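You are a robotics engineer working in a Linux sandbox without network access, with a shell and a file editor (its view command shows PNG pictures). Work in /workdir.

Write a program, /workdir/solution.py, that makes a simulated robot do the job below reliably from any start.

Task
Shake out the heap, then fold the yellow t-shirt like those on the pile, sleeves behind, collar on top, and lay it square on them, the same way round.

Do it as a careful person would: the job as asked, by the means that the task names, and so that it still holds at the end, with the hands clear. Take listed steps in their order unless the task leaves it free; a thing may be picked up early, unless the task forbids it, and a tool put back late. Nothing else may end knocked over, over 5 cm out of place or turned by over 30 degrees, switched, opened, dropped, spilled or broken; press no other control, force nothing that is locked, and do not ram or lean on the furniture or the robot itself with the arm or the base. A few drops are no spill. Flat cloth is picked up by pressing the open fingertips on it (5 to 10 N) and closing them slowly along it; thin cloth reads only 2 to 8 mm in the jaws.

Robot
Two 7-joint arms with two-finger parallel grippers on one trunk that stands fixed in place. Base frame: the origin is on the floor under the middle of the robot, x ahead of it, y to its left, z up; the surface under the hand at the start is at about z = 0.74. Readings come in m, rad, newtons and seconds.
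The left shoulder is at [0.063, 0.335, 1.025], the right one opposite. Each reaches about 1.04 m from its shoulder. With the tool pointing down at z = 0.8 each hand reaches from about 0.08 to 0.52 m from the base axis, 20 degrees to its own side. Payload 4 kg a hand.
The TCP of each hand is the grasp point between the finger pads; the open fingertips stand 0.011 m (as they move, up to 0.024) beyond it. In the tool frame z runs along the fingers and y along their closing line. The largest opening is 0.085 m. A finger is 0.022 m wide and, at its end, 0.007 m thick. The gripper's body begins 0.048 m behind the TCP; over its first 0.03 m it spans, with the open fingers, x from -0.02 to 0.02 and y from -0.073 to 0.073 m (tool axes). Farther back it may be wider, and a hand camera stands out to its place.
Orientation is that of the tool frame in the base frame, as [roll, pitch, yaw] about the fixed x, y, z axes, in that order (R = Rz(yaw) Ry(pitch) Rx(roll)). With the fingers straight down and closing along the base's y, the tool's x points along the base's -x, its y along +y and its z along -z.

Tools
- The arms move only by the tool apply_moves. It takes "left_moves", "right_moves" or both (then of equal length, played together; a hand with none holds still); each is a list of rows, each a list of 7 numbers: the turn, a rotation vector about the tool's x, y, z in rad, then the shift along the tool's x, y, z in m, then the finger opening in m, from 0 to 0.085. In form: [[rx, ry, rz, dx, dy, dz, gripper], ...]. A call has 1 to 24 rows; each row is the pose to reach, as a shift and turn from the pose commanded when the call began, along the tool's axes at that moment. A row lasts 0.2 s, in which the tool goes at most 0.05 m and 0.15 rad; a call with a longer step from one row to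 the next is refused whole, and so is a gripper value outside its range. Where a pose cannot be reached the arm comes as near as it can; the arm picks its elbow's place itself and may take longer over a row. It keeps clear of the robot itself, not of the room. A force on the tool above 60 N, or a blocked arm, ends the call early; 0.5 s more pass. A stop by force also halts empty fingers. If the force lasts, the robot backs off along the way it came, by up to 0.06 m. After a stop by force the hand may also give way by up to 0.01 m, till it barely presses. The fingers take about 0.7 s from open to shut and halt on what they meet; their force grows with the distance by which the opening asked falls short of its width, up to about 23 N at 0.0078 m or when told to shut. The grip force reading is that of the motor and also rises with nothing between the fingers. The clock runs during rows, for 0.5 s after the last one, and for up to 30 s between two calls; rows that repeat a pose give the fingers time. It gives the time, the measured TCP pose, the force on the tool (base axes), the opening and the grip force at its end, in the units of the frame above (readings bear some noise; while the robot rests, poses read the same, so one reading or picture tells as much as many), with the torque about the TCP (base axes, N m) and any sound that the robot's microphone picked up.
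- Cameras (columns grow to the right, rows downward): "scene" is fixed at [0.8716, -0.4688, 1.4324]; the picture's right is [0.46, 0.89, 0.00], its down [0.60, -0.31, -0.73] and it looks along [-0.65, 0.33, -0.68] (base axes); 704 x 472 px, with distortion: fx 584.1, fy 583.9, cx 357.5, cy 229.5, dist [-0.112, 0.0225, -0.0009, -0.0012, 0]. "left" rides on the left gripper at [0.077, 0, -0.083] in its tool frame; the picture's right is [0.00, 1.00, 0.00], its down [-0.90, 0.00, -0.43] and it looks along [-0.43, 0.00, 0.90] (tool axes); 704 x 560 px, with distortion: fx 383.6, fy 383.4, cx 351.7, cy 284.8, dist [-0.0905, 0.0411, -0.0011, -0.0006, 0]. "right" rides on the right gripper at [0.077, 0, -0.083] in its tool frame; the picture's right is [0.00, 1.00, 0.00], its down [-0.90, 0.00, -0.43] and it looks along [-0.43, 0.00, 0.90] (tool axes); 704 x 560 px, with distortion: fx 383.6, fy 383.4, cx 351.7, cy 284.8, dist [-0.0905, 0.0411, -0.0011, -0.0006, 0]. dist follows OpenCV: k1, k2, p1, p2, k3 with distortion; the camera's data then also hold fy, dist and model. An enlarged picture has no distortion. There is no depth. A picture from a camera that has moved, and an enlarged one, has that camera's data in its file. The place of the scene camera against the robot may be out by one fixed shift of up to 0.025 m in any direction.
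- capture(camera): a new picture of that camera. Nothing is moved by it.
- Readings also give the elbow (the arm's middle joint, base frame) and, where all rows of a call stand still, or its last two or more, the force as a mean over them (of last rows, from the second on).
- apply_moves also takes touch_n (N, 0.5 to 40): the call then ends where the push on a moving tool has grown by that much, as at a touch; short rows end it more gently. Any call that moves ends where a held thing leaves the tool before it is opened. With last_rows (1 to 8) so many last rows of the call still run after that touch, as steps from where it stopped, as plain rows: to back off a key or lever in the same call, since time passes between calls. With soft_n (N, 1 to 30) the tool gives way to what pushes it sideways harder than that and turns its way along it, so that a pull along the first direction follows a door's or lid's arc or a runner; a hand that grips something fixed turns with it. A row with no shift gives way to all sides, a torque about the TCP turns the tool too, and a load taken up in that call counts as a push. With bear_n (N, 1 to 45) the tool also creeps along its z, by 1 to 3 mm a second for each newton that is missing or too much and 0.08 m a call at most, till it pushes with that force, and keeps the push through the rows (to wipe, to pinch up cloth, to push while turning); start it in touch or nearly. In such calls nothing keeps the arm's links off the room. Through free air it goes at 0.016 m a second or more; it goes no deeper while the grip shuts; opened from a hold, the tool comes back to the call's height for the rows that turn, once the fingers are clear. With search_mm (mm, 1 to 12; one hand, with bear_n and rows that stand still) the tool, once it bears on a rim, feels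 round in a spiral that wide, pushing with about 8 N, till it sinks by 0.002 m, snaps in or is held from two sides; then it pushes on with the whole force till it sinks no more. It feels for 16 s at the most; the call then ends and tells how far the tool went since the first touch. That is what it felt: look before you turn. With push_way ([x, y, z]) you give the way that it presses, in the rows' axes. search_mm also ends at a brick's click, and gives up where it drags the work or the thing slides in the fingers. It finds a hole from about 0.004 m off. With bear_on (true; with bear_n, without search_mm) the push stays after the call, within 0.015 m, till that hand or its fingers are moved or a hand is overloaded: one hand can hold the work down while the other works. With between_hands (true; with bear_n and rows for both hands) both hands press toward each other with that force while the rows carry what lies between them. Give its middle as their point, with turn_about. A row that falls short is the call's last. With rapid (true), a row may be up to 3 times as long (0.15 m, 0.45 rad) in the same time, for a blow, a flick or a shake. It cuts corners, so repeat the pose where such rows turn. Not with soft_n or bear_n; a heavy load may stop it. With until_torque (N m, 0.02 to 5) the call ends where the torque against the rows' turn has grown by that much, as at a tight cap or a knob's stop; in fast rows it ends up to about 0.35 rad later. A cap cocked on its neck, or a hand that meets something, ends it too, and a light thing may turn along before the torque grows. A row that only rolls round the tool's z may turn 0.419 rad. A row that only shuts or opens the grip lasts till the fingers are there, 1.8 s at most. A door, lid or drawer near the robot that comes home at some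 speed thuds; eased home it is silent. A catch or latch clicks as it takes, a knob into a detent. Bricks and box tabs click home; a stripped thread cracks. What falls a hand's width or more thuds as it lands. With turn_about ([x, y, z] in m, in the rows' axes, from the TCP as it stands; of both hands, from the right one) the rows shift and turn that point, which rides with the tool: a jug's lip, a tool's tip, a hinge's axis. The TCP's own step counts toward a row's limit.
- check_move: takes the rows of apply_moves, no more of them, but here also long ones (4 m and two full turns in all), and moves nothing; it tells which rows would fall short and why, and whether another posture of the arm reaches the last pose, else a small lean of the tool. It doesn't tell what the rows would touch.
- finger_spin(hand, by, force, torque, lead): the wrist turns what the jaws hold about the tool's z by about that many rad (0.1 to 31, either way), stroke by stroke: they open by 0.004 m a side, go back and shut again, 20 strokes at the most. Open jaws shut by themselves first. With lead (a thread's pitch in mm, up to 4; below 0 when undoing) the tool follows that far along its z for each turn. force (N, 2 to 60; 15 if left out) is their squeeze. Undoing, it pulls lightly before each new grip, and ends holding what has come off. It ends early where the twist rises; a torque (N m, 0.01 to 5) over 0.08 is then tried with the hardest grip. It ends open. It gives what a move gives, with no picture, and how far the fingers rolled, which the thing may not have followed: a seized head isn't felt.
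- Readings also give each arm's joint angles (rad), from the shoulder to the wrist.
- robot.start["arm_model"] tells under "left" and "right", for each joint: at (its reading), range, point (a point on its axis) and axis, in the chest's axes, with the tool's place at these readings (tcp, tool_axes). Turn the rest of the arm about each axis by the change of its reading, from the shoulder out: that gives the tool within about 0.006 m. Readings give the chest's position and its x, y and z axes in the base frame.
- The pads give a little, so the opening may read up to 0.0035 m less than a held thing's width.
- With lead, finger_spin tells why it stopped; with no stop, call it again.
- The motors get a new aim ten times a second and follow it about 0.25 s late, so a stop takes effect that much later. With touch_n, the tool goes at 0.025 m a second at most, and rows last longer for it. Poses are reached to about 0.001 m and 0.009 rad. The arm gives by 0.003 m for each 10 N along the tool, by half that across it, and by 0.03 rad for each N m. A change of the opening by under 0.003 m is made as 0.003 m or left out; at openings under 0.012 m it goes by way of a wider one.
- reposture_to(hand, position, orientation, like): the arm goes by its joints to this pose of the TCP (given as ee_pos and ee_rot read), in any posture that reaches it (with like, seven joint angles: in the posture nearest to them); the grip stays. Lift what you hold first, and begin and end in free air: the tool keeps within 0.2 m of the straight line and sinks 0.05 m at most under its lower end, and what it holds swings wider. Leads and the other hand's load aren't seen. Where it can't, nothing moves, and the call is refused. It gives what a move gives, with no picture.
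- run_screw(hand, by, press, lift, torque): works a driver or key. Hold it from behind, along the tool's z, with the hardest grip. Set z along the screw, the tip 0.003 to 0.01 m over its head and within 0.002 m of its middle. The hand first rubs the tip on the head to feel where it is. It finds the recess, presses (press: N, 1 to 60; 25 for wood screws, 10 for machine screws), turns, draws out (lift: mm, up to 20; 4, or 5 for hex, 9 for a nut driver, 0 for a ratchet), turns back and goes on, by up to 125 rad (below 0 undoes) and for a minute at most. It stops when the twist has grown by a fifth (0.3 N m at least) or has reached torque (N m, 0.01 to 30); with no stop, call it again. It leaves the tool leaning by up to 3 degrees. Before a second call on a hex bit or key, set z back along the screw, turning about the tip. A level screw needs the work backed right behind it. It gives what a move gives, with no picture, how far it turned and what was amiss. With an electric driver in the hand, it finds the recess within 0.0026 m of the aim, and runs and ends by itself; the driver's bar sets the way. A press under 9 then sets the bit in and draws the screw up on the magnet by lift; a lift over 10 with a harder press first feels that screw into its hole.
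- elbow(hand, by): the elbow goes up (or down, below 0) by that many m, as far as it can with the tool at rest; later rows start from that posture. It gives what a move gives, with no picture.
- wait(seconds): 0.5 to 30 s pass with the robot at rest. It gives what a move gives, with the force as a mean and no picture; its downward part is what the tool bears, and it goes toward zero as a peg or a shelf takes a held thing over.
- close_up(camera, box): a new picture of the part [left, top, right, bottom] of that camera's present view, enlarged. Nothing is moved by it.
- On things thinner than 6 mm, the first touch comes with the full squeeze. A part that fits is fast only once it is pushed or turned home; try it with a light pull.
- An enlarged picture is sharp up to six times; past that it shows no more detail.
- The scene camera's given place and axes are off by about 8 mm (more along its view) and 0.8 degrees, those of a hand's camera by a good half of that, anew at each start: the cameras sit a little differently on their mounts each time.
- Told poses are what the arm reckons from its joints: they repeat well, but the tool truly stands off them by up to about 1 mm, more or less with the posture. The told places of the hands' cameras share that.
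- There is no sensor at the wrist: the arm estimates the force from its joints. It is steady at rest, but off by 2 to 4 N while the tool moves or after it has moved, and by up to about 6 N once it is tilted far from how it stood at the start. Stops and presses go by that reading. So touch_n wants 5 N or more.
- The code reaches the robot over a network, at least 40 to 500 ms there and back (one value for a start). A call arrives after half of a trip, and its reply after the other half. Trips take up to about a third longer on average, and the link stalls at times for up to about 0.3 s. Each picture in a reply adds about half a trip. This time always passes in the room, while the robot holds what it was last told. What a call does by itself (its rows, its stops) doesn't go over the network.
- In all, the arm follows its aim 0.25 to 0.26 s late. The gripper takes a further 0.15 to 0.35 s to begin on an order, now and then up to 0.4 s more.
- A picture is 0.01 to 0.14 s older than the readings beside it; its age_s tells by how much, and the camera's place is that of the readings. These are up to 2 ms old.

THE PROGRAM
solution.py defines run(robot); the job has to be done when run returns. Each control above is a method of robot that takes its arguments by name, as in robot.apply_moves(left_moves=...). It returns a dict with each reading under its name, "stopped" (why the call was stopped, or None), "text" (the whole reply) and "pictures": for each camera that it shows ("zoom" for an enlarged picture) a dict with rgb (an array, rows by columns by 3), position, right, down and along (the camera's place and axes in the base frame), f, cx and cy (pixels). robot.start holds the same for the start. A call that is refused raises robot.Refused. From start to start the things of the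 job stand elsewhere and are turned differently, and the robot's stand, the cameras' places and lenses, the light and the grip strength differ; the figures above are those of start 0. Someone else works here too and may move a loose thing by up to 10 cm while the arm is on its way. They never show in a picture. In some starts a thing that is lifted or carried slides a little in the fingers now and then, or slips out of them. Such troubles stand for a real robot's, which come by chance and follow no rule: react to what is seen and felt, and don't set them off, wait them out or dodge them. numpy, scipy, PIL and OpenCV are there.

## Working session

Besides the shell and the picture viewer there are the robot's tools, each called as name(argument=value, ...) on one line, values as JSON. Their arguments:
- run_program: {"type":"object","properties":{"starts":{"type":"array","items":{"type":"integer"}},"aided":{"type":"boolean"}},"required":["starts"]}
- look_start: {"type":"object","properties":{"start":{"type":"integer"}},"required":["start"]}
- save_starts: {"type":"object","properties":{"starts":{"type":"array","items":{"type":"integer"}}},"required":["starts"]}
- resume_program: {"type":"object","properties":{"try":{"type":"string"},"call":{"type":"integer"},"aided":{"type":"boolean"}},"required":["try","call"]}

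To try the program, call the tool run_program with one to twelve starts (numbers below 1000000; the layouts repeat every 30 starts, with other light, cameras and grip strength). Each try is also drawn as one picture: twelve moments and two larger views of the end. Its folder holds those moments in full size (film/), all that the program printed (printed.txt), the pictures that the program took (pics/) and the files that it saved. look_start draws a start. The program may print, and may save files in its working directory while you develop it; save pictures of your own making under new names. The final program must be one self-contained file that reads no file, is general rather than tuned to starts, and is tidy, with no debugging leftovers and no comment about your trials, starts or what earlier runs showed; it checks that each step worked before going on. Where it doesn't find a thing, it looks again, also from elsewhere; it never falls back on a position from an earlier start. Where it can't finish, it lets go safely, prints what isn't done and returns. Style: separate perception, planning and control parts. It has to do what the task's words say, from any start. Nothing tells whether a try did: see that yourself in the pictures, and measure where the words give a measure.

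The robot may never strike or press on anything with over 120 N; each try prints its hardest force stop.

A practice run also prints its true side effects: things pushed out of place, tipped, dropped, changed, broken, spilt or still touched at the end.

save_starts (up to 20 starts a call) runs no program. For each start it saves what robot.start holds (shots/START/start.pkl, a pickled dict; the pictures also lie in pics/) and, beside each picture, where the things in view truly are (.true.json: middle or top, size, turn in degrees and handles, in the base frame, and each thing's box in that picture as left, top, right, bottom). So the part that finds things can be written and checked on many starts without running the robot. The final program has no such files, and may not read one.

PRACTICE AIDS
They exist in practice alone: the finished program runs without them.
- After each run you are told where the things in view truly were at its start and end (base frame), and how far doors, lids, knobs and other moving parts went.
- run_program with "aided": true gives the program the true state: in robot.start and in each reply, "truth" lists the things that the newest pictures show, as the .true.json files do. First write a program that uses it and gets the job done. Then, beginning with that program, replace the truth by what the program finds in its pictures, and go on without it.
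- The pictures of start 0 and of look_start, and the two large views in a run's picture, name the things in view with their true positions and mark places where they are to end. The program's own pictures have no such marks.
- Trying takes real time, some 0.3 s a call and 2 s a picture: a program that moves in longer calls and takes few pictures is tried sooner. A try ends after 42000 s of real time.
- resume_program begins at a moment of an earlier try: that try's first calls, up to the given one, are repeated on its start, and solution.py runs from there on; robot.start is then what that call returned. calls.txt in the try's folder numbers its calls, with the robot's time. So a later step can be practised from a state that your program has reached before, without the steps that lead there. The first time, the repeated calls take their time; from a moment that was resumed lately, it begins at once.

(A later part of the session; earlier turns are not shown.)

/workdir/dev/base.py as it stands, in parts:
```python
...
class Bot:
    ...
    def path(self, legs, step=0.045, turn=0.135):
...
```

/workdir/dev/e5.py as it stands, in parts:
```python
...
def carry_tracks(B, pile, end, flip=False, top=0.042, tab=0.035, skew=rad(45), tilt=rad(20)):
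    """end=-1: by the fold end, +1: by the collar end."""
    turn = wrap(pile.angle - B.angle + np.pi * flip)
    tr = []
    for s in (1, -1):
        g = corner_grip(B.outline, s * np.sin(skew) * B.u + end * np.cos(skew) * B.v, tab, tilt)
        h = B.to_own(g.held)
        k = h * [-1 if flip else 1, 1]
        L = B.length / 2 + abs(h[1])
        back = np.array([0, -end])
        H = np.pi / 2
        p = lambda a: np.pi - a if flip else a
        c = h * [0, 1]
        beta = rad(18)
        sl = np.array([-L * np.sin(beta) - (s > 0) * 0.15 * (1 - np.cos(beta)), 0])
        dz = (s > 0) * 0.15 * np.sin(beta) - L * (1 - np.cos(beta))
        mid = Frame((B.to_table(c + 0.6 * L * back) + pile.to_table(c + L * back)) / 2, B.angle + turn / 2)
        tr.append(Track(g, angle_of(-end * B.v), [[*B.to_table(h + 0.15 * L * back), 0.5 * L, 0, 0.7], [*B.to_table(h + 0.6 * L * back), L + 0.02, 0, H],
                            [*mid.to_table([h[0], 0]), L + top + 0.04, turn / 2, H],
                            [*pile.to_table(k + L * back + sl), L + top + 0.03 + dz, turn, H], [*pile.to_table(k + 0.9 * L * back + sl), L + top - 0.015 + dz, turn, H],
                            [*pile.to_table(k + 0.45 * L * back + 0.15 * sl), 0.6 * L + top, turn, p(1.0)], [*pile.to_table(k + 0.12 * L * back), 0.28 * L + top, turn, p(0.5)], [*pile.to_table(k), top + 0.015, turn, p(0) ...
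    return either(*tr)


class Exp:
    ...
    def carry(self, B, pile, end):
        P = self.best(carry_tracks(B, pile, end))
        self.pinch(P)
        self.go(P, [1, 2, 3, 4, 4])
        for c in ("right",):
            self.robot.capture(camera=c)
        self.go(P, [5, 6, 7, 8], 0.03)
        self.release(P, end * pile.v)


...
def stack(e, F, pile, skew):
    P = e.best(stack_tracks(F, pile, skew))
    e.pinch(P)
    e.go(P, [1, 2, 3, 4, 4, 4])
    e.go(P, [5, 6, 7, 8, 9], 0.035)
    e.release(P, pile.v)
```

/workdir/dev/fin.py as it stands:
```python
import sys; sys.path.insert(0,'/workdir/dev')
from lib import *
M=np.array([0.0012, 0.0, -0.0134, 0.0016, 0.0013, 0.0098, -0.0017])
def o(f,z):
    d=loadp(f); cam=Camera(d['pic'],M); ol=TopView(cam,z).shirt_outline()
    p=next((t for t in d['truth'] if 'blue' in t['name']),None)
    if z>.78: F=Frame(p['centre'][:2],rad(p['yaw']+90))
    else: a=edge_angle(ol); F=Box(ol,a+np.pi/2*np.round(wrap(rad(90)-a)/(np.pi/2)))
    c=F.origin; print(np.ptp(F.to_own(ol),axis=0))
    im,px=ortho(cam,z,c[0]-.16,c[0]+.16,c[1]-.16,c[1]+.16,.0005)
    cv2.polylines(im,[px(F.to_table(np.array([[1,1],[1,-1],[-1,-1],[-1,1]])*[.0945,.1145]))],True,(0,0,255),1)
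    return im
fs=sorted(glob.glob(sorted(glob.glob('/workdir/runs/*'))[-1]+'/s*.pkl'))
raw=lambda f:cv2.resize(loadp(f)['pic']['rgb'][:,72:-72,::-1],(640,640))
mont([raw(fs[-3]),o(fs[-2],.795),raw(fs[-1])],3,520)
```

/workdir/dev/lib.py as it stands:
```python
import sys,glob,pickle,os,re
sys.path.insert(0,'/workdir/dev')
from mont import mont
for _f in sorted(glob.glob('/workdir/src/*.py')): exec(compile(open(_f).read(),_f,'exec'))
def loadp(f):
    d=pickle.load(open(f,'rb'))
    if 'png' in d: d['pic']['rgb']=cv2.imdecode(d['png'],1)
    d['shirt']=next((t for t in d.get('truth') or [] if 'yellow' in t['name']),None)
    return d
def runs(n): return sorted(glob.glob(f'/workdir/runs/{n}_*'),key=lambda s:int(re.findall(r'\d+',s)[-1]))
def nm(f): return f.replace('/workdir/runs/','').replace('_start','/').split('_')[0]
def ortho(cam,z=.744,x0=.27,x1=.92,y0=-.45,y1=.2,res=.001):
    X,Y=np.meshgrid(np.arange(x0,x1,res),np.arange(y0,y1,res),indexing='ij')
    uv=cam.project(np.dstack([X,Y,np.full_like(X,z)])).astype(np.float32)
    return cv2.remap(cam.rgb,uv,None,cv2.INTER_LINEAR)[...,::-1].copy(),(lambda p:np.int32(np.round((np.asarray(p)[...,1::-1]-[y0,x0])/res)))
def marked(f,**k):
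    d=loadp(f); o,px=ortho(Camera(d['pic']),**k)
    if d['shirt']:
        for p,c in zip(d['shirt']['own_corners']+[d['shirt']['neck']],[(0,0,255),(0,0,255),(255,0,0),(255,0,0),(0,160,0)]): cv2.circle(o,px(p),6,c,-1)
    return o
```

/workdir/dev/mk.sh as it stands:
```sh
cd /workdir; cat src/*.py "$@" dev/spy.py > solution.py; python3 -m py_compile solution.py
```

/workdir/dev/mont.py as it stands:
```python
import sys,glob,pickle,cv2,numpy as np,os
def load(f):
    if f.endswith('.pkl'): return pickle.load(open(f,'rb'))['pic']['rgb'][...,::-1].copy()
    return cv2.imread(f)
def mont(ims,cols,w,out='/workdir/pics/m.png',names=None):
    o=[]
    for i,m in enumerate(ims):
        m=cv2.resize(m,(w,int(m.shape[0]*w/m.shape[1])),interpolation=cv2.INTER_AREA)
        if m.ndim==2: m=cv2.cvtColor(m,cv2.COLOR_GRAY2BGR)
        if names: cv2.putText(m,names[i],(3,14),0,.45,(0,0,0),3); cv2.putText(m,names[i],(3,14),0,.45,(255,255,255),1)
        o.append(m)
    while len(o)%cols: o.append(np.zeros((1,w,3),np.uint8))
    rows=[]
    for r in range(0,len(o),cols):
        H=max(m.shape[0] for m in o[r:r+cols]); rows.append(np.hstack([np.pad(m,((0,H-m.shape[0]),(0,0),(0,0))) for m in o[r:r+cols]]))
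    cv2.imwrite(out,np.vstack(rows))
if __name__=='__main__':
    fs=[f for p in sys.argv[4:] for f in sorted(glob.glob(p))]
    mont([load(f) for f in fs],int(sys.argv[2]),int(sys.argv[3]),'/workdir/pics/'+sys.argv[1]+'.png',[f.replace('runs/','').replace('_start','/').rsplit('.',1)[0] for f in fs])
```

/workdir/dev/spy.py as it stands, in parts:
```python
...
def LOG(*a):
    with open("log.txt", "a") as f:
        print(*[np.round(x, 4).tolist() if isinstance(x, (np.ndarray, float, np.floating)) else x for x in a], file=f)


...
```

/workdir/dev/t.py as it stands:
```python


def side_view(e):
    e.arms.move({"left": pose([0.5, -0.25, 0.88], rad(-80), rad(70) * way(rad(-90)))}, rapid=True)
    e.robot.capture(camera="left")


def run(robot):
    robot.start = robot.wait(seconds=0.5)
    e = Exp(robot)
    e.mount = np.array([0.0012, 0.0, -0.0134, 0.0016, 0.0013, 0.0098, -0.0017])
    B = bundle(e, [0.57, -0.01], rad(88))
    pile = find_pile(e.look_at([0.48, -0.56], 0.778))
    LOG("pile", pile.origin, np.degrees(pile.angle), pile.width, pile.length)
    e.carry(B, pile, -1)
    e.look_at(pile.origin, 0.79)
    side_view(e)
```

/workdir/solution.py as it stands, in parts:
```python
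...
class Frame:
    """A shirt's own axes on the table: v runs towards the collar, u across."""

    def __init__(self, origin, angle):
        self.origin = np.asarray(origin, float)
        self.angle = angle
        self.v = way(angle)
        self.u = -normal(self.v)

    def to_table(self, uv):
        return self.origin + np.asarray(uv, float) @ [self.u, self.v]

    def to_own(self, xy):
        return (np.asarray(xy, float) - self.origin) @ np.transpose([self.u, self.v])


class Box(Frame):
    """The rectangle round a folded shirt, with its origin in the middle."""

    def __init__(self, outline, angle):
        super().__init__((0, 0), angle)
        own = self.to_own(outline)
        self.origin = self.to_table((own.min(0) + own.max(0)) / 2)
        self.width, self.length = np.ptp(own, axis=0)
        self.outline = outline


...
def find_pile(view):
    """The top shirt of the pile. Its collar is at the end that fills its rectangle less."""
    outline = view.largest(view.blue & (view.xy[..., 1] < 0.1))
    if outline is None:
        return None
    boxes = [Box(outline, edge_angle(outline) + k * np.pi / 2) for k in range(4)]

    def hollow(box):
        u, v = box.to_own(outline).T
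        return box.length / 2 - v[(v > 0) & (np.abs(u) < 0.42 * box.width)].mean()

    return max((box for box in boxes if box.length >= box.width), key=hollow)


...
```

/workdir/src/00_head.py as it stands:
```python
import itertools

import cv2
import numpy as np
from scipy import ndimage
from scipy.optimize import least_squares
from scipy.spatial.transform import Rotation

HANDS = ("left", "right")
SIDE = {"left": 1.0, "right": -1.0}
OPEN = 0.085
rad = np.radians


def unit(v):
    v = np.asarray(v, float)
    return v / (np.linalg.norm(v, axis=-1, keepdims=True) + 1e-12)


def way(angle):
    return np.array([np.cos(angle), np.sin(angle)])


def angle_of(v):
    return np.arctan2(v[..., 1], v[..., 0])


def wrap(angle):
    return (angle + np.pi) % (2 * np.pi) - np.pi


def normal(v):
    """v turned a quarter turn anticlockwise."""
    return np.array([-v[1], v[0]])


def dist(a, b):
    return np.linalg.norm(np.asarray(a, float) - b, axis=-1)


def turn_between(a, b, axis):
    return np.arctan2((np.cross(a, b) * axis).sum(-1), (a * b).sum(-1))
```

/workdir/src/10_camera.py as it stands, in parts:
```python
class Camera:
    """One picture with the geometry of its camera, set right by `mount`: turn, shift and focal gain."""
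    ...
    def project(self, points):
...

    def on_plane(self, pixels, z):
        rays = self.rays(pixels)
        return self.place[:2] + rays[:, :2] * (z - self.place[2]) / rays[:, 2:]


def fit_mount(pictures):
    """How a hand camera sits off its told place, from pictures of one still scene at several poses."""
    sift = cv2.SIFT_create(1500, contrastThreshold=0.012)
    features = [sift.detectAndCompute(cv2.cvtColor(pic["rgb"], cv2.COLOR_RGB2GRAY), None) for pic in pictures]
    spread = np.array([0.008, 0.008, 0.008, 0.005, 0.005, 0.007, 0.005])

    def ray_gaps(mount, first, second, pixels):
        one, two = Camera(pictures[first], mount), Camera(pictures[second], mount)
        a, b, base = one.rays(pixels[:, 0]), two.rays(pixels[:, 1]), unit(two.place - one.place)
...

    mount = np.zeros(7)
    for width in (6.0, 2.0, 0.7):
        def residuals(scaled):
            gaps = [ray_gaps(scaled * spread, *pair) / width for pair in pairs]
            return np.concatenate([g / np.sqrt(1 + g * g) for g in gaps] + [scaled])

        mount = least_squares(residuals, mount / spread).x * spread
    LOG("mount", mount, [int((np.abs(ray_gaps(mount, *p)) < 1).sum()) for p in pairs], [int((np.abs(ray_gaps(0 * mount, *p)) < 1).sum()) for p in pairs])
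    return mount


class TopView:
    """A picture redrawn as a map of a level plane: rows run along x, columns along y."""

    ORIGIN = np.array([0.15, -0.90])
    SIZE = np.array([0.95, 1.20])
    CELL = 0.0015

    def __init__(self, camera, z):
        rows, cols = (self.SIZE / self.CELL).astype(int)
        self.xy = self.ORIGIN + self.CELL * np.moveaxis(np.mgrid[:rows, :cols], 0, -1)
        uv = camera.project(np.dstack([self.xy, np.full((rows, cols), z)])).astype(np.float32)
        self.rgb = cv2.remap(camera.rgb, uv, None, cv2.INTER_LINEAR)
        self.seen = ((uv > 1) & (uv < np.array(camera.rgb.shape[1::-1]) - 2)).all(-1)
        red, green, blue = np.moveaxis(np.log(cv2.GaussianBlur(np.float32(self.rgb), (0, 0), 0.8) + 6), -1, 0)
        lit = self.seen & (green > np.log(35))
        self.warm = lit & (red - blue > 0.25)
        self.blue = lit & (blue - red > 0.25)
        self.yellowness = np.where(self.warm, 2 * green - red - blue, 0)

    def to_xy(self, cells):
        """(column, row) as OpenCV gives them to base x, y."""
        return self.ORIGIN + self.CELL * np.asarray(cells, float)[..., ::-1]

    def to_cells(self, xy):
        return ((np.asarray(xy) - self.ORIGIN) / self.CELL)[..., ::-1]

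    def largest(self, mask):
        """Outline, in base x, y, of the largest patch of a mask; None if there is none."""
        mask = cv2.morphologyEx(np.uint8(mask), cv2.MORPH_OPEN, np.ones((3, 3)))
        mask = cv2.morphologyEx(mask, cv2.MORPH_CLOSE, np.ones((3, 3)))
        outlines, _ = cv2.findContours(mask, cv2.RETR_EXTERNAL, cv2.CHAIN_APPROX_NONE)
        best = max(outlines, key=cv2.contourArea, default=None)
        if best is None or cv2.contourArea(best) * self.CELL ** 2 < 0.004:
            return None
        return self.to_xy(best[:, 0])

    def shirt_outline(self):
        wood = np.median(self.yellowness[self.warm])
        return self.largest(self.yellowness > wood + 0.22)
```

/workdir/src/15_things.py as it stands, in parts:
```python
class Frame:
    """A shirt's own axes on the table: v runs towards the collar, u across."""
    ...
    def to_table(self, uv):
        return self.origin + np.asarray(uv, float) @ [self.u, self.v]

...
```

```bash
cd /workdir && python3 dev/fin.py && grep -v "look\|reposture" $(ls -d runs/* | tail -1)/log.txt | cut -c1-420
```

```text
[0.2077499  0.21030964]
#1 wait run t=327.6 real=1 rows= 
#5 close_up bundle t=None real=5 [0.788, [[0.558, 0.112, 0.756], [0.607, 0.095, 0.755], [0.513, -0.071, 0.763], [0.6, -0.011, 0.755]], 0.25, [0.579, 0.099, 0.748]]
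bundle [0.5664, 0.0025] 80.8816 0.1826 0.2137
#9 close_up run t=None real=11 
pile [0.4527, -0.5668] 14.395 0.1769 0.215
plan 0.0804 0.0046 [[20.0, 11.0, -54.0], [20.0, -35.0, -120.0]] [[-13.0, 20.0, 36.0], [17.0, 25.0, -31.0]]
#12 apply_moves pinch t=352.4 real=54 rows=12 l[0.484, -0.075, 0.769] F7.5 w0.0065 sw-1 r[0.623, -0.101, 0.769] F6.5 w0.0065 sw3 
#13 apply_moves go t=359.1 real=147 rows=24 l[0.524, -0.42, 1.0] F3.3 w0.0048 sw19 r[0.555, -0.541, 1.056] F-0.5 w0.0053 sw-22 
#14 capture run t=None real=154 [1.047, [[0.548, -0.479, 0.775], [0.565, -0.572, 0.832], [0.539, -0.468, 0.964], [0.568, -0.536, 0.867]], 0.11, [0.59, -0.534, 0.84]]
#15 apply_moves go t=364.3 real=219 rows=13 l[0.358, -0.519, 0.815] F3.8 w0.0048 sw12 r[0.384, -0.652, 0.818] F0.3 w0.0053 sw-9 
#16 apply_moves release t=367.5 real=245 rows=7 l[0.322, -0.496, 0.895] F3.0 w0.0281 sw10 r[0.351, -0.678, 0.9] F-1.5 w0.0281 sw-9 
#20 close_up run t=None real=252 [0.83, [[0.534, -0.451, 0.773], [0.531, -0.568, 0.786], [0.407, -0.547, 0.801], [0.513, -0.542, 0.789]], 0.24, [0.54, -0.537, 0.786]]
#21 apply_moves side_view t=380.2 real=256 rows=6 l[0.5, -0.251, 0.879] F5.3 w0.0281 sw67 
#22 capture run t=None real=258 
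```

View /workdir/pics/m.png

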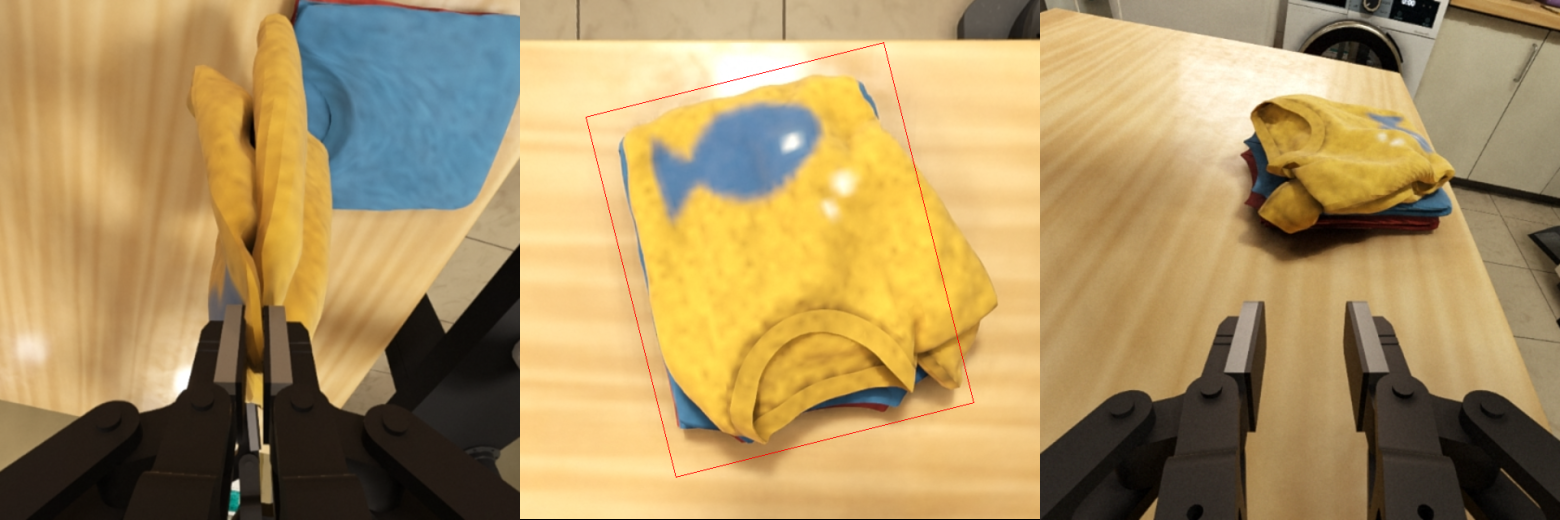

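```bash
cd /workdir && python3 - <<'E'
s=open('dev/e5.py').read()
a=s.index('        beta = rad(18)'); b=s.index('        mid = Frame((B.to')
s=s[:a]+'''        sl = -0.045 * np.array([0.57, 0.82])
        dz = 0
'''+s[b:]
s=s.replace("0.45 * L * back + 0.15 * sl","0.45 * L * back + sl").replace("k + 0.12 * L * back), 0.28 * L + top, turn, p(0.5)], [*pile.to_table(k), top + 0.015","k + 0.12 * L * back + sl), 0.28 * L + top, turn, p(0.5)], [*pile.to_table(k + 0.8 * sl), top + 0.018, turn, 0], [*pile.to_table(k), top + 0.013")
s=s.replace("[5, 6, 7, 8], 0.03","[5, 6, 7, 8, 9], 0.03")
open('dev/e5.py','w').write(s)
E
sh dev/mk.sh dev/e5.py dev/t.py
```

```text
(no output)
```

resume_program(try="014_start10", call=96, aided=true)

```text
start 10: the program ran to its end; ended at 385 s after 23 calls; force stops 0; side effects: none; picture: runs/016_start10/film.png
truly, at the start (base frame, m): yellow t-shirt middle [0.477, -0.287, 0.767], its own corners (two of the hem, then the upper outer ends) [[0.48, -0.297, 0.741], [0.493, -0.24, 0.741], [0.503, -0.201, 0.742], [0.455, -0.376, 0.741]], the middle of its top edge [0.558, -0.216, 0.743], 24% lying open; folded blue t-shirt middle [0.453, -0.568, 0.771], turned -76.0 degrees; folded red t-shirt middle [0.464, -0.565, 0.75], turned -78.0 degrees
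truly, at the end (base frame, m): yellow t-shirt middle [0.431, -0.566, 0.797], its own corners (two of the hem, then the upper outer ends) [[0.508, -0.501, 0.786], [0.533, -0.594, 0.799], [0.426, -0.548, 0.788], [0.494, -0.573, 0.796]], the middle of its top edge [0.529, -0.533, 0.784], 25% lying open; folded blue t-shirt middle [0.453, -0.568, 0.771], turned -76.0 degrees; folded red t-shirt middle [0.464, -0.565, 0.75], turned -78.0 degrees
```

```bash
cd /workdir && python3 dev/fin.py && grep -v "look\|reposture" $(ls -d runs/* | tail -1)/log.txt | cut -c1-420 | tail -8
```

```text
[0.20593158 0.21610794]
#13 apply_moves go t=360.6 real=148 rows=24 l[0.496, -0.455, 1.008] F2.6 w0.0048 sw17 r[0.529, -0.584, 1.018] F0.1 w0.0053 sw-20 
#14 apply_moves go t=362.6 real=170 rows=1 l[0.492, -0.458, 1.013] F2.3 w0.0048 sw17 r[0.528, -0.586, 1.021] F0.6 w0.0053 sw-20 
#15 capture run t=None real=178 [1.014, [[0.508, -0.516, 0.786], [0.529, -0.593, 0.796], [0.497, -0.525, 0.929], [0.538, -0.561, 0.866]], 0.1, [0.549, -0.531, 0.819]]
#16 apply_moves go t=367.5 real=247 rows=14 l[0.358, -0.521, 0.815] F4.7 w0.0048 sw12 r[0.382, -0.651, 0.817] F3.1 w0.0048 sw-6 
#17 apply_moves release t=369.9 real=289 rows=7 l[0.322, -0.497, 0.892] F3.2 w0.0276 sw9 r[0.347, -0.678, 0.898] F-1.3 w0.0281 sw-7 
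#21 close_up run t=None real=298 [0.831, [[0.508, -0.501, 0.786], [0.533, -0.594, 0.799], [0.426, -0.548, 0.788], [0.494, -0.573, 0.796]], 0.25, [0.529, -0.533, 0.784]]
#22 apply_moves side_view t=383.4 real=301 rows=6 l[0.5, -0.25, 0.881] F5.1 w0.0276 sw67 
#23 capture run t=None real=303 
```

View /workdir/pics/m.png

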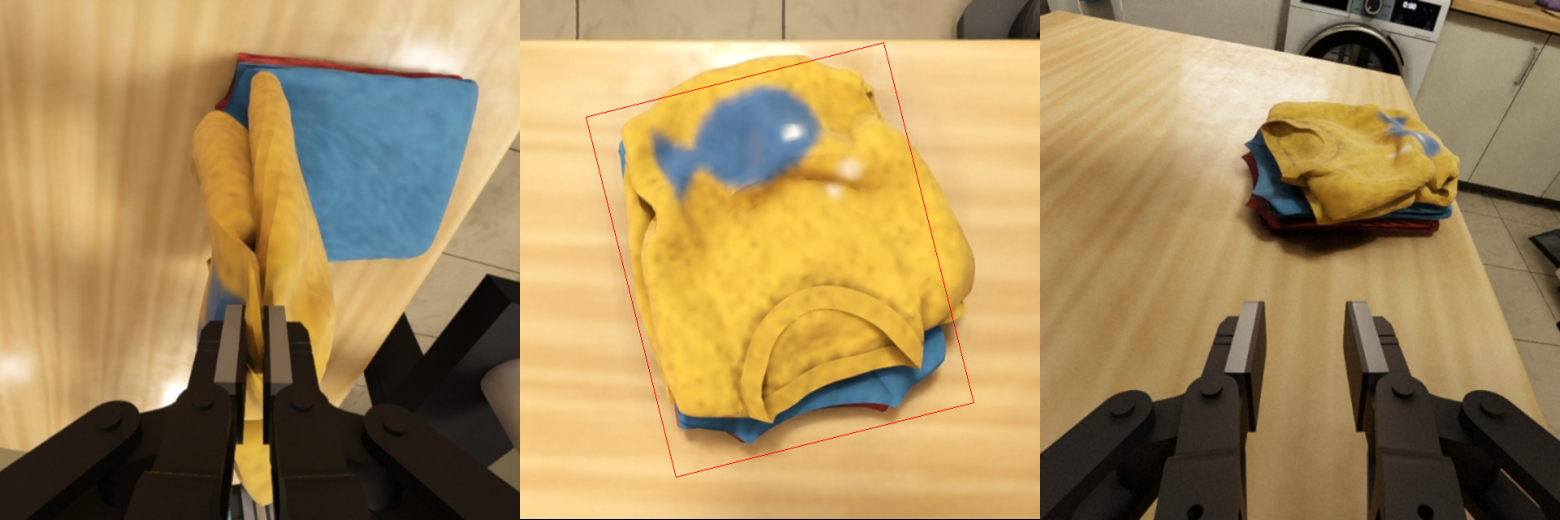

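```bash
cd /workdir && python3 - <<'E'
s=open('src/00_head.py').read()
s=s.replace("from scipy import ndimage\n","").replace("from scipy.spatial.transform","from scipy.spatial import cKDTree\nfrom scipy.spatial.transform")
open('src/00_head.py','w').write(s)
s=open('src/10_camera.py').read()
s=s[:s.index('class TopView')]
a=s.index('    def on_plane'); b=s.index('def fit_mount')
s=s[:a].rstrip()+'\n\n\n'+s[b:]
a=s.index('    LOG("mount"'); b=s.index('    return mount')
s=s[:a]+s[b:]
s='\n\n# ---------------------------------------------------------------- perception\n'+s
s+='''class TopView:
    """A picture redrawn as a map of a level plane: rows run along x, columns along y."""

    ORIGIN = np.array([0.15, -0.90])
    SIZE = np.array([0.95, 1.25])
    CELL = 0.0015

    def __init__(self, camera, z):
        rows, cols = (self.SIZE / self.CELL).astype(int)
        self.xy = self.ORIGIN + self.CELL * np.moveaxis(np.mgrid[:rows, :cols], 0, -1)
        uv = camera.project(np.dstack([self.xy, np.full((rows, cols), z)])).astype(np.float32)
        self.rgb = cv2.remap(camera.rgb, uv, None, cv2.INTER_LINEAR)
        self.seen = ((uv > 1) & (uv < np.array(camera.rgb.shape[1::-1]) - 2)).all(-1)
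        red, green, blue = np.moveaxis(np.log(cv2.GaussianBlur(np.float32(self.rgb), (0, 0), 0.8) + 6), -1, 0)
        lit = self.seen & (green > np.log(35))
        self.warmth = np.where(lit, red - blue, 0)
        self.warm, self.blue = self.warmth > 0.25, self.warmth < -0.25
        self.yellowness = np.where(self.warm, 2 * green - red - blue, 0)

    def yellow(self):
        """What is clearly more yellow than the wood, which fills most of the view."""
        return self.yellowness > (np.median(self.yellowness[self.warm]) + 0.22 if self.warm.any() else np.inf)

    def inside(self, outline):
        cells = np.int32(np.round((outline - self.ORIGIN) / self.CELL))[:, ::-1]
        return cv2.fillPoly(np.zeros(self.seen.shape, np.uint8), [cells.copy()], 1) > 0

    def area(self, mask):
        return mask.sum() * self.CELL ** 2

    def largest(self, mask):
        """Outline, in base x, y, of the largest patch of a mask; None if there is none."""
        mask = cv2.morphologyEx(np.uint8(mask), cv2.MORPH_OPEN, np.ones((3, 3)))
        mask = cv2.morphologyEx(mask, cv2.MORPH_CLOSE, np.ones((5, 5)))
        outlines, _ = cv2.findContours(mask, cv2.RETR_EXTERNAL, cv2.CHAIN_APPROX_NONE)
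        best = max(outlines, key=cv2.contourArea, default=None)
        if best is None or cv2.contourArea(best) * self.CELL ** 2 < 0.004:
            return None
        return self.ORIGIN + self.CELL * best[:, 0, ::-1]

    def shows_whole(self, outline):
        return self.seen[cv2.dilate(np.uint8(self.inside(outline)), np.ones((7, 7))) > 0].all()
'''
open('src/10_camera.py','w').write(s)
E
cat > src/15_things.py <<'E'


class Frame:
    """A shirt's own axes on the table: v runs towards the collar, u across."""

    def __init__(self, origin, angle):
        self.origin = np.asarray(origin, float)
        self.angle = angle
        self.v = way(angle)
        self.u = -normal(self.v)

    def to_table(self, uv):
        return self.origin + np.asarray(uv, float) @ [self.u, self.v]

    def to_own(self, xy):
        return (np.asarray(xy, float) - self.origin) @ np.transpose([self.u, self.v])


class Box(Frame):
    """The rectangle round a folded shirt, with its origin in the middle."""

    def __init__(self, outline, angle):
        super().__init__((0, 0), angle)
        own = self.to_own(outline)
        self.origin = self.to_table((own.min(0) + own.max(0)) / 2)
        self.size = np.ptp(own, axis=0)
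        self.width, self.length = self.size
        self.outline = outline

    def beyond(self, xy):
        """How far points lie outside the rectangle; below zero inside it."""
        return (np.abs(self.to_own(xy)) - self.size / 2).max(-1)


def edge_angle(outline, near=0.0):
    """The direction, within an eighth of a turn of `near`, that an outline's edges follow or cross."""
    chords = angle_of(np.roll(outline, -20, 0) - np.roll(outline, 20, 0))
    angle = np.angle(np.exp(4j * chords).sum()) / 4
    for _ in range(3):
        off = wrap(4 * (chords - angle)) / 4
        angle += np.average(off, weights=np.exp(-(off / rad(8)) ** 2) + 1e-9)
    return near + wrap(4 * (angle - near)) / 4


def find_pile(view):
    """The top shirt of the pile. Its collar is at the end that fills its rectangle less."""
    outline = view.largest(view.blue & (view.xy[..., 1] < 0))
    if outline is None:
        return None
    boxes = [Box(outline, edge_angle(outline) + k * np.pi / 2) for k in range(4)]

    def hollow(box):
        u, v = box.to_own(outline).T
        return box.length / 2 - v[(v > 0) & (np.abs(u) < 0.42 * box.width)].mean()

    return max((box for box in boxes if box.length >= box.width), key=hollow)


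def find_table_corner(view, inner):
    """x of the table's near edge and y of its left edge: where the wood ends, going out from a point on it."""
    row, col = ((inner - view.ORIGIN) / view.CELL).astype(int)
    wood = view.warmth > 0.75 * np.median(view.warmth[view.warm])
    towards_robot = wood[row::-1, col - 150:col + 150].mean(1)
    leftwards = wood[row - 100:row + 200, col:].mean(0)
    return inner + view.CELL * np.array([-np.argmin(np.r_[towards_robot, 0] > 0.35), np.argmin(np.r_[leftwards, 0] > 0.35)])


class Table:
    """The free part of the table: its height, its near left corner and the pile that bounds it."""

    def __init__(self, z, corner, pile, pile_height):
        self.z, self.corner, self.pile, self.pile_height = z, corner, pile, pile_height

    def clearance(self, xy):
        """How far points lie from the table's edges and from the pile; below zero beyond them."""
        return np.minimum(((xy - self.corner) * [1, -1]).min(-1), self.pile.beyond(xy))


class Cloth:
    """The shirt as one view shows it. The print on its chest tells which side is up."""

    def __init__(self, view, outline):
        self.outline = outline
        self.mask = view.inside(outline)
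        self.area = view.area(self.mask)
        self.middle = view.xy[self.mask].mean(0)
        self.shows_print = view.area(self.mask & view.blue) > 2e-4


def find_cloth(view, pile):
    outline = view.largest(view.yellow())
    if outline is None:
        return None
    patch = view.inside(outline)
    hull = view.inside(cv2.convexHull(np.float32(outline))[:, 0])
    chest_print = cv2.dilate(np.uint8(view.blue & (pile.beyond(view.xy) > 0.03)), np.ones((5, 5))) > 0
    return Cloth(view, view.largest(patch | hull & chest_print))


def still_there(cloth, view, spot):
    """Whether a close view shows the cloth's edge round a spot where it was seen before."""
    near = view.warm & (dist(view.xy, spot) < 0.06)
    if min((near & cloth.mask).sum(), (near & ~cloth.mask).sum()) < 100:
        return True
    return np.corrcoef(view.yellowness[near], cloth.mask[near])[0, 1] > 0.4


class Pattern:
    """The outline that the shirt should have at some stage, in its own frame, whose origin is mid-hem."""

    FLAT_SIDE = np.array([(0, 0), (0.162, 0), (0.162, 0.262), (0.205, 0.258), (0.243, 0.342), (0.145, 0.395),
                          (0.055, 0.423), (0.042, 0.434), (0, 0.424)])
    HALF_WIDTH, LENGTH, SHOULDER_LINE = 0.162, 0.434, 0.41

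    def __init__(self, plus_side=FLAT_SIDE, minus_side=FLAT_SIDE):
        corners = np.vstack([plus_side, np.multiply(minus_side, [-1, 1])[::-1]])
        run = np.r_[0, np.cumsum(dist(corners[1:], corners[:-1]))]
        self.points = np.column_stack([np.interp(np.arange(0, run[-1], 0.004), run, c) for c in corners.T])
        on_sleeve = np.clip((np.abs(self.points) - [0.12, 0.2]).min(1) / 0.05, 0, 1)
        self.allowed = 0.022 + 0.03 * on_sleeve

    def fit(self, outline, frame):
        """The frame, near the given one, that best lays the pattern on an outline, and the misfit (1: just passable)."""
        outline = outline[::2]
        on_pattern, on_outline = cKDTree(self.points), cKDTree(outline)
        for softness in np.geomspace(2.0, 0.3, 20):
            placed = frame.to_table(self.points)
            index = np.r_[np.arange(len(placed)), on_pattern.query(frame.to_own(outline))[1]]
            seen = np.vstack([outline[on_outline.query(placed)[1]], outline])
            misfit = dist(placed[index], seen) / self.allowed[index]
            weights = self.allowed[index] ** -2 / (1 + (misfit / softness) ** 2)
            own, seen = self.points[index] @ [1, 1j], seen @ [1, 1j]
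            own_middle, seen_middle = np.average(own, weights=weights), np.average(seen, weights=weights)
            turn = np.angle((weights * (seen - seen_middle) * np.conj(own - own_middle)).sum())
            origin = seen_middle - own_middle * np.exp(1j * turn)
            frame = Frame((origin.real, origin.imag), turn + np.pi / 2)
        return frame, np.percentile(misfit, 99)


class Hem(Frame):
    """A straight edge as wide as the shirt, between two corners; v points into the cloth."""

    def __init__(self, first, second, inner):
        across = normal(second - first)
        super().__init__((first + second) / 2, angle_of(across * np.sign(across @ (inner - first))))
        self.width = dist(first, second)


def find_hem(cloth):
    """The hem, if it lies straight with both corners out and the body's sides run square from them."""
    outline, tree = cloth.outline, cKDTree(cloth.outline)
    corners = cv2.approxPolyDP(cv2.convexHull(np.float32(outline)), 0.006, True)[:, 0].astype(float)
    steps = np.linspace(0, 1, 16)[:, None]

    def stray(start, end):
        return np.sqrt(np.mean(tree.query(start + steps * (end - start))[0] ** 2))

    def misfit(hem):
        ends = hem.to_table([[hem.width / 2, 0], [-hem.width / 2, 0]])
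        sides = [min(stray(end, end + 0.17 * way(hem.angle + a)) + 0.012 * abs(a) for a in rad(np.arange(-24, 25, 3)))
                 for end in ends]
        return stray(*ends) + np.mean(sides) + 0.15 * abs(hem.width - 2 * Pattern.HALF_WIDTH)

    hems = [Hem(a, b, cloth.middle) for a, b in itertools.combinations(corners, 2) if 0.26 < dist(a, b) < 0.37]
    best = min(hems, key=misfit, default=None)
    LOG("hem", best and misfit(best), cloth.area)
    return best if best and cloth.area > 0.075 and misfit(best) < 0.02 else None
E
cat > /tmp/v.py <<'E'
import sys; sys.path.insert(0,'/workdir/dev')
import lib
from lib import *
out=[]
lib.LOG=lambda *a: out.append(a)
far=Box(np.array([[2,2],[2.1,2.2]]),0)
fl=[]
for r in runs('005'): fl+=[f for f in sorted(glob.glob(r+'/s*.pkl')) if 'right' in f][1::2]
fl+=[glob.glob(f'runs/{a}_start10/s{b:03d}*')[0] for a,b in (('006',12),('006',19),('006',26),('008',18),('008',24),('008',30))]
for f in fl:
    d=loadp(f); v=TopView(Camera(d['pic']),.744); c=find_cloth(v,far); h=find_hem(c)
    m=out[-1][1]
    s=''
    if h: F,mis=Pattern().fit(c.outline,h); s=f'HEM w={h.width:.3f} misfit {mis:.2f} print {c.shows_print}'
    if m is not None and m<.035 or 's012' in f: print(nm(f),'%.3f'%c.area,m and round(m,4),s,find_table_corner(v,np.array([.55,-.13])).round(3))
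E
python3 /tmp/v.py
```

```text
005/0/s012 0.029 None  [0.289 0.251]
005/0/s020 0.055 0.0265  [0.292 0.252]
005/0/s028 0.052 0.0293  [0.292 0.26 ]
005/0/s036 0.060 0.0329  [0.292 0.257]
005/0/s045 0.072 0.0235  [0.292 0.257]
005/1/s012 0.028 None  [0.295 0.162]
005/1/s036 0.074 0.0212  [0.294 0.159]
005/1/s045 0.100 0.0057 HEM w=0.318 misfit 6.05 print False [0.294 0.155]
005/2/s012 0.030 None  [0.294 0.151]
005/2/s020 0.060 0.0292  [0.294 0.152]
005/2/s046 0.115 0.0047 HEM w=0.316 misfit 4.63 print True [0.295 0.151]
005/3/s012 0.030 None  [0.295 0.158]
005/3/s020 0.059 0.024  [0.295 0.172]
005/3/s029 0.063 0.0313  [0.294 0.158]
005/3/s039 0.107 0.0039 HEM w=0.320 misfit 5.56 print False [0.294 0.154]
005/4/s012 0.027 None  [0.291 0.149]
005/4/s028 0.070 0.0322  [0.292 0.149]
005/4/s036 0.057 0.0281  [0.291 0.149]
005/4/s045 0.084 0.03  [0.294 0.149]
005/4/s054 0.115 0.0094 HEM w=0.302 misfit 4.22 print False [0.289 0.148]
005/5/s012 0.028 None  [0.292 0.146]
005/5/s028 0.055 0.0348  [0.292 0.146]
005/5/s045 0.080 0.0255  [0.291 0.148]
005/5/s054 0.065 0.0211  [0.295 0.146]
005/7/s012 0.035 0.0599  [0.292 0.252]
005/7/s020 0.056 0.0309  [0.291 0.251]
005/7/s037 0.097 0.0288  [0.291 0.248]
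005/7/s046 0.132 0.0173 HEM w=0.297 misfit 1.98 print True [0.292 0.22 ]
005/9/s012 0.034 0.0622  [0.295 0.158]
005/9/s039 0.092 0.0309  [0.295 0.157]
005/9/s049 0.114 0.0098 HEM w=0.308 misfit 4.66 print False [0.295 0.158]
005/10/s012 0.037 0.0586  [0.294 0.152]
005/10/s020 0.060 0.0313  [0.289 0.152]
005/10/s028 0.053 0.0345  [0.291 0.152]
005/10/s037 0.093 0.0345  [0.294 0.152]
005/10/s046 0.115 0.0097 HEM w=0.315 misfit 4.47 print False [0.291 0.152]
005/12/s012 0.037 0.0624  [0.294 0.157]
005/12/s028 0.069 0.0322  [0.294 0.164]
005/12/s036 0.057 0.0256  [0.292 0.174]
005/13/s012 0.034 None  [0.292 0.257]
005/13/s028 0.067 0.0291  [0.292 0.256]
005/13/s036 0.057 0.0339  [0.292 0.258]
005/13/s045 0.053 0.0314  [0.292 0.254]
005/16/s012 0.035 0.0628  [0.291 0.146]
005/16/s039 0.095 0.0198 HEM w=0.334 misfit 4.54 print False [0.292 0.146]
005/16/s049 0.112 0.0086 HEM w=0.306 misfit 4.59 print False [0.292 0.146]
runs/006/10/s012 0.140 0.0078 HEM w=0.321 misfit 0.80 print False [0.288 0.151]
runs/006/10/s019 0.105 0.0253  [0.288 0.152]
runs/006/10/s026 0.076 0.0246  [0.288 0.152]
runs/008/10/s018 0.149 0.0054 HEM w=0.320 misfit 0.52 print False [0.288 0.152]
runs/008/10/s024 0.116 0.0342  [0.289 0.152]
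runs/008/10/s030 0.082 0.0232  [0.288 0.152]
```

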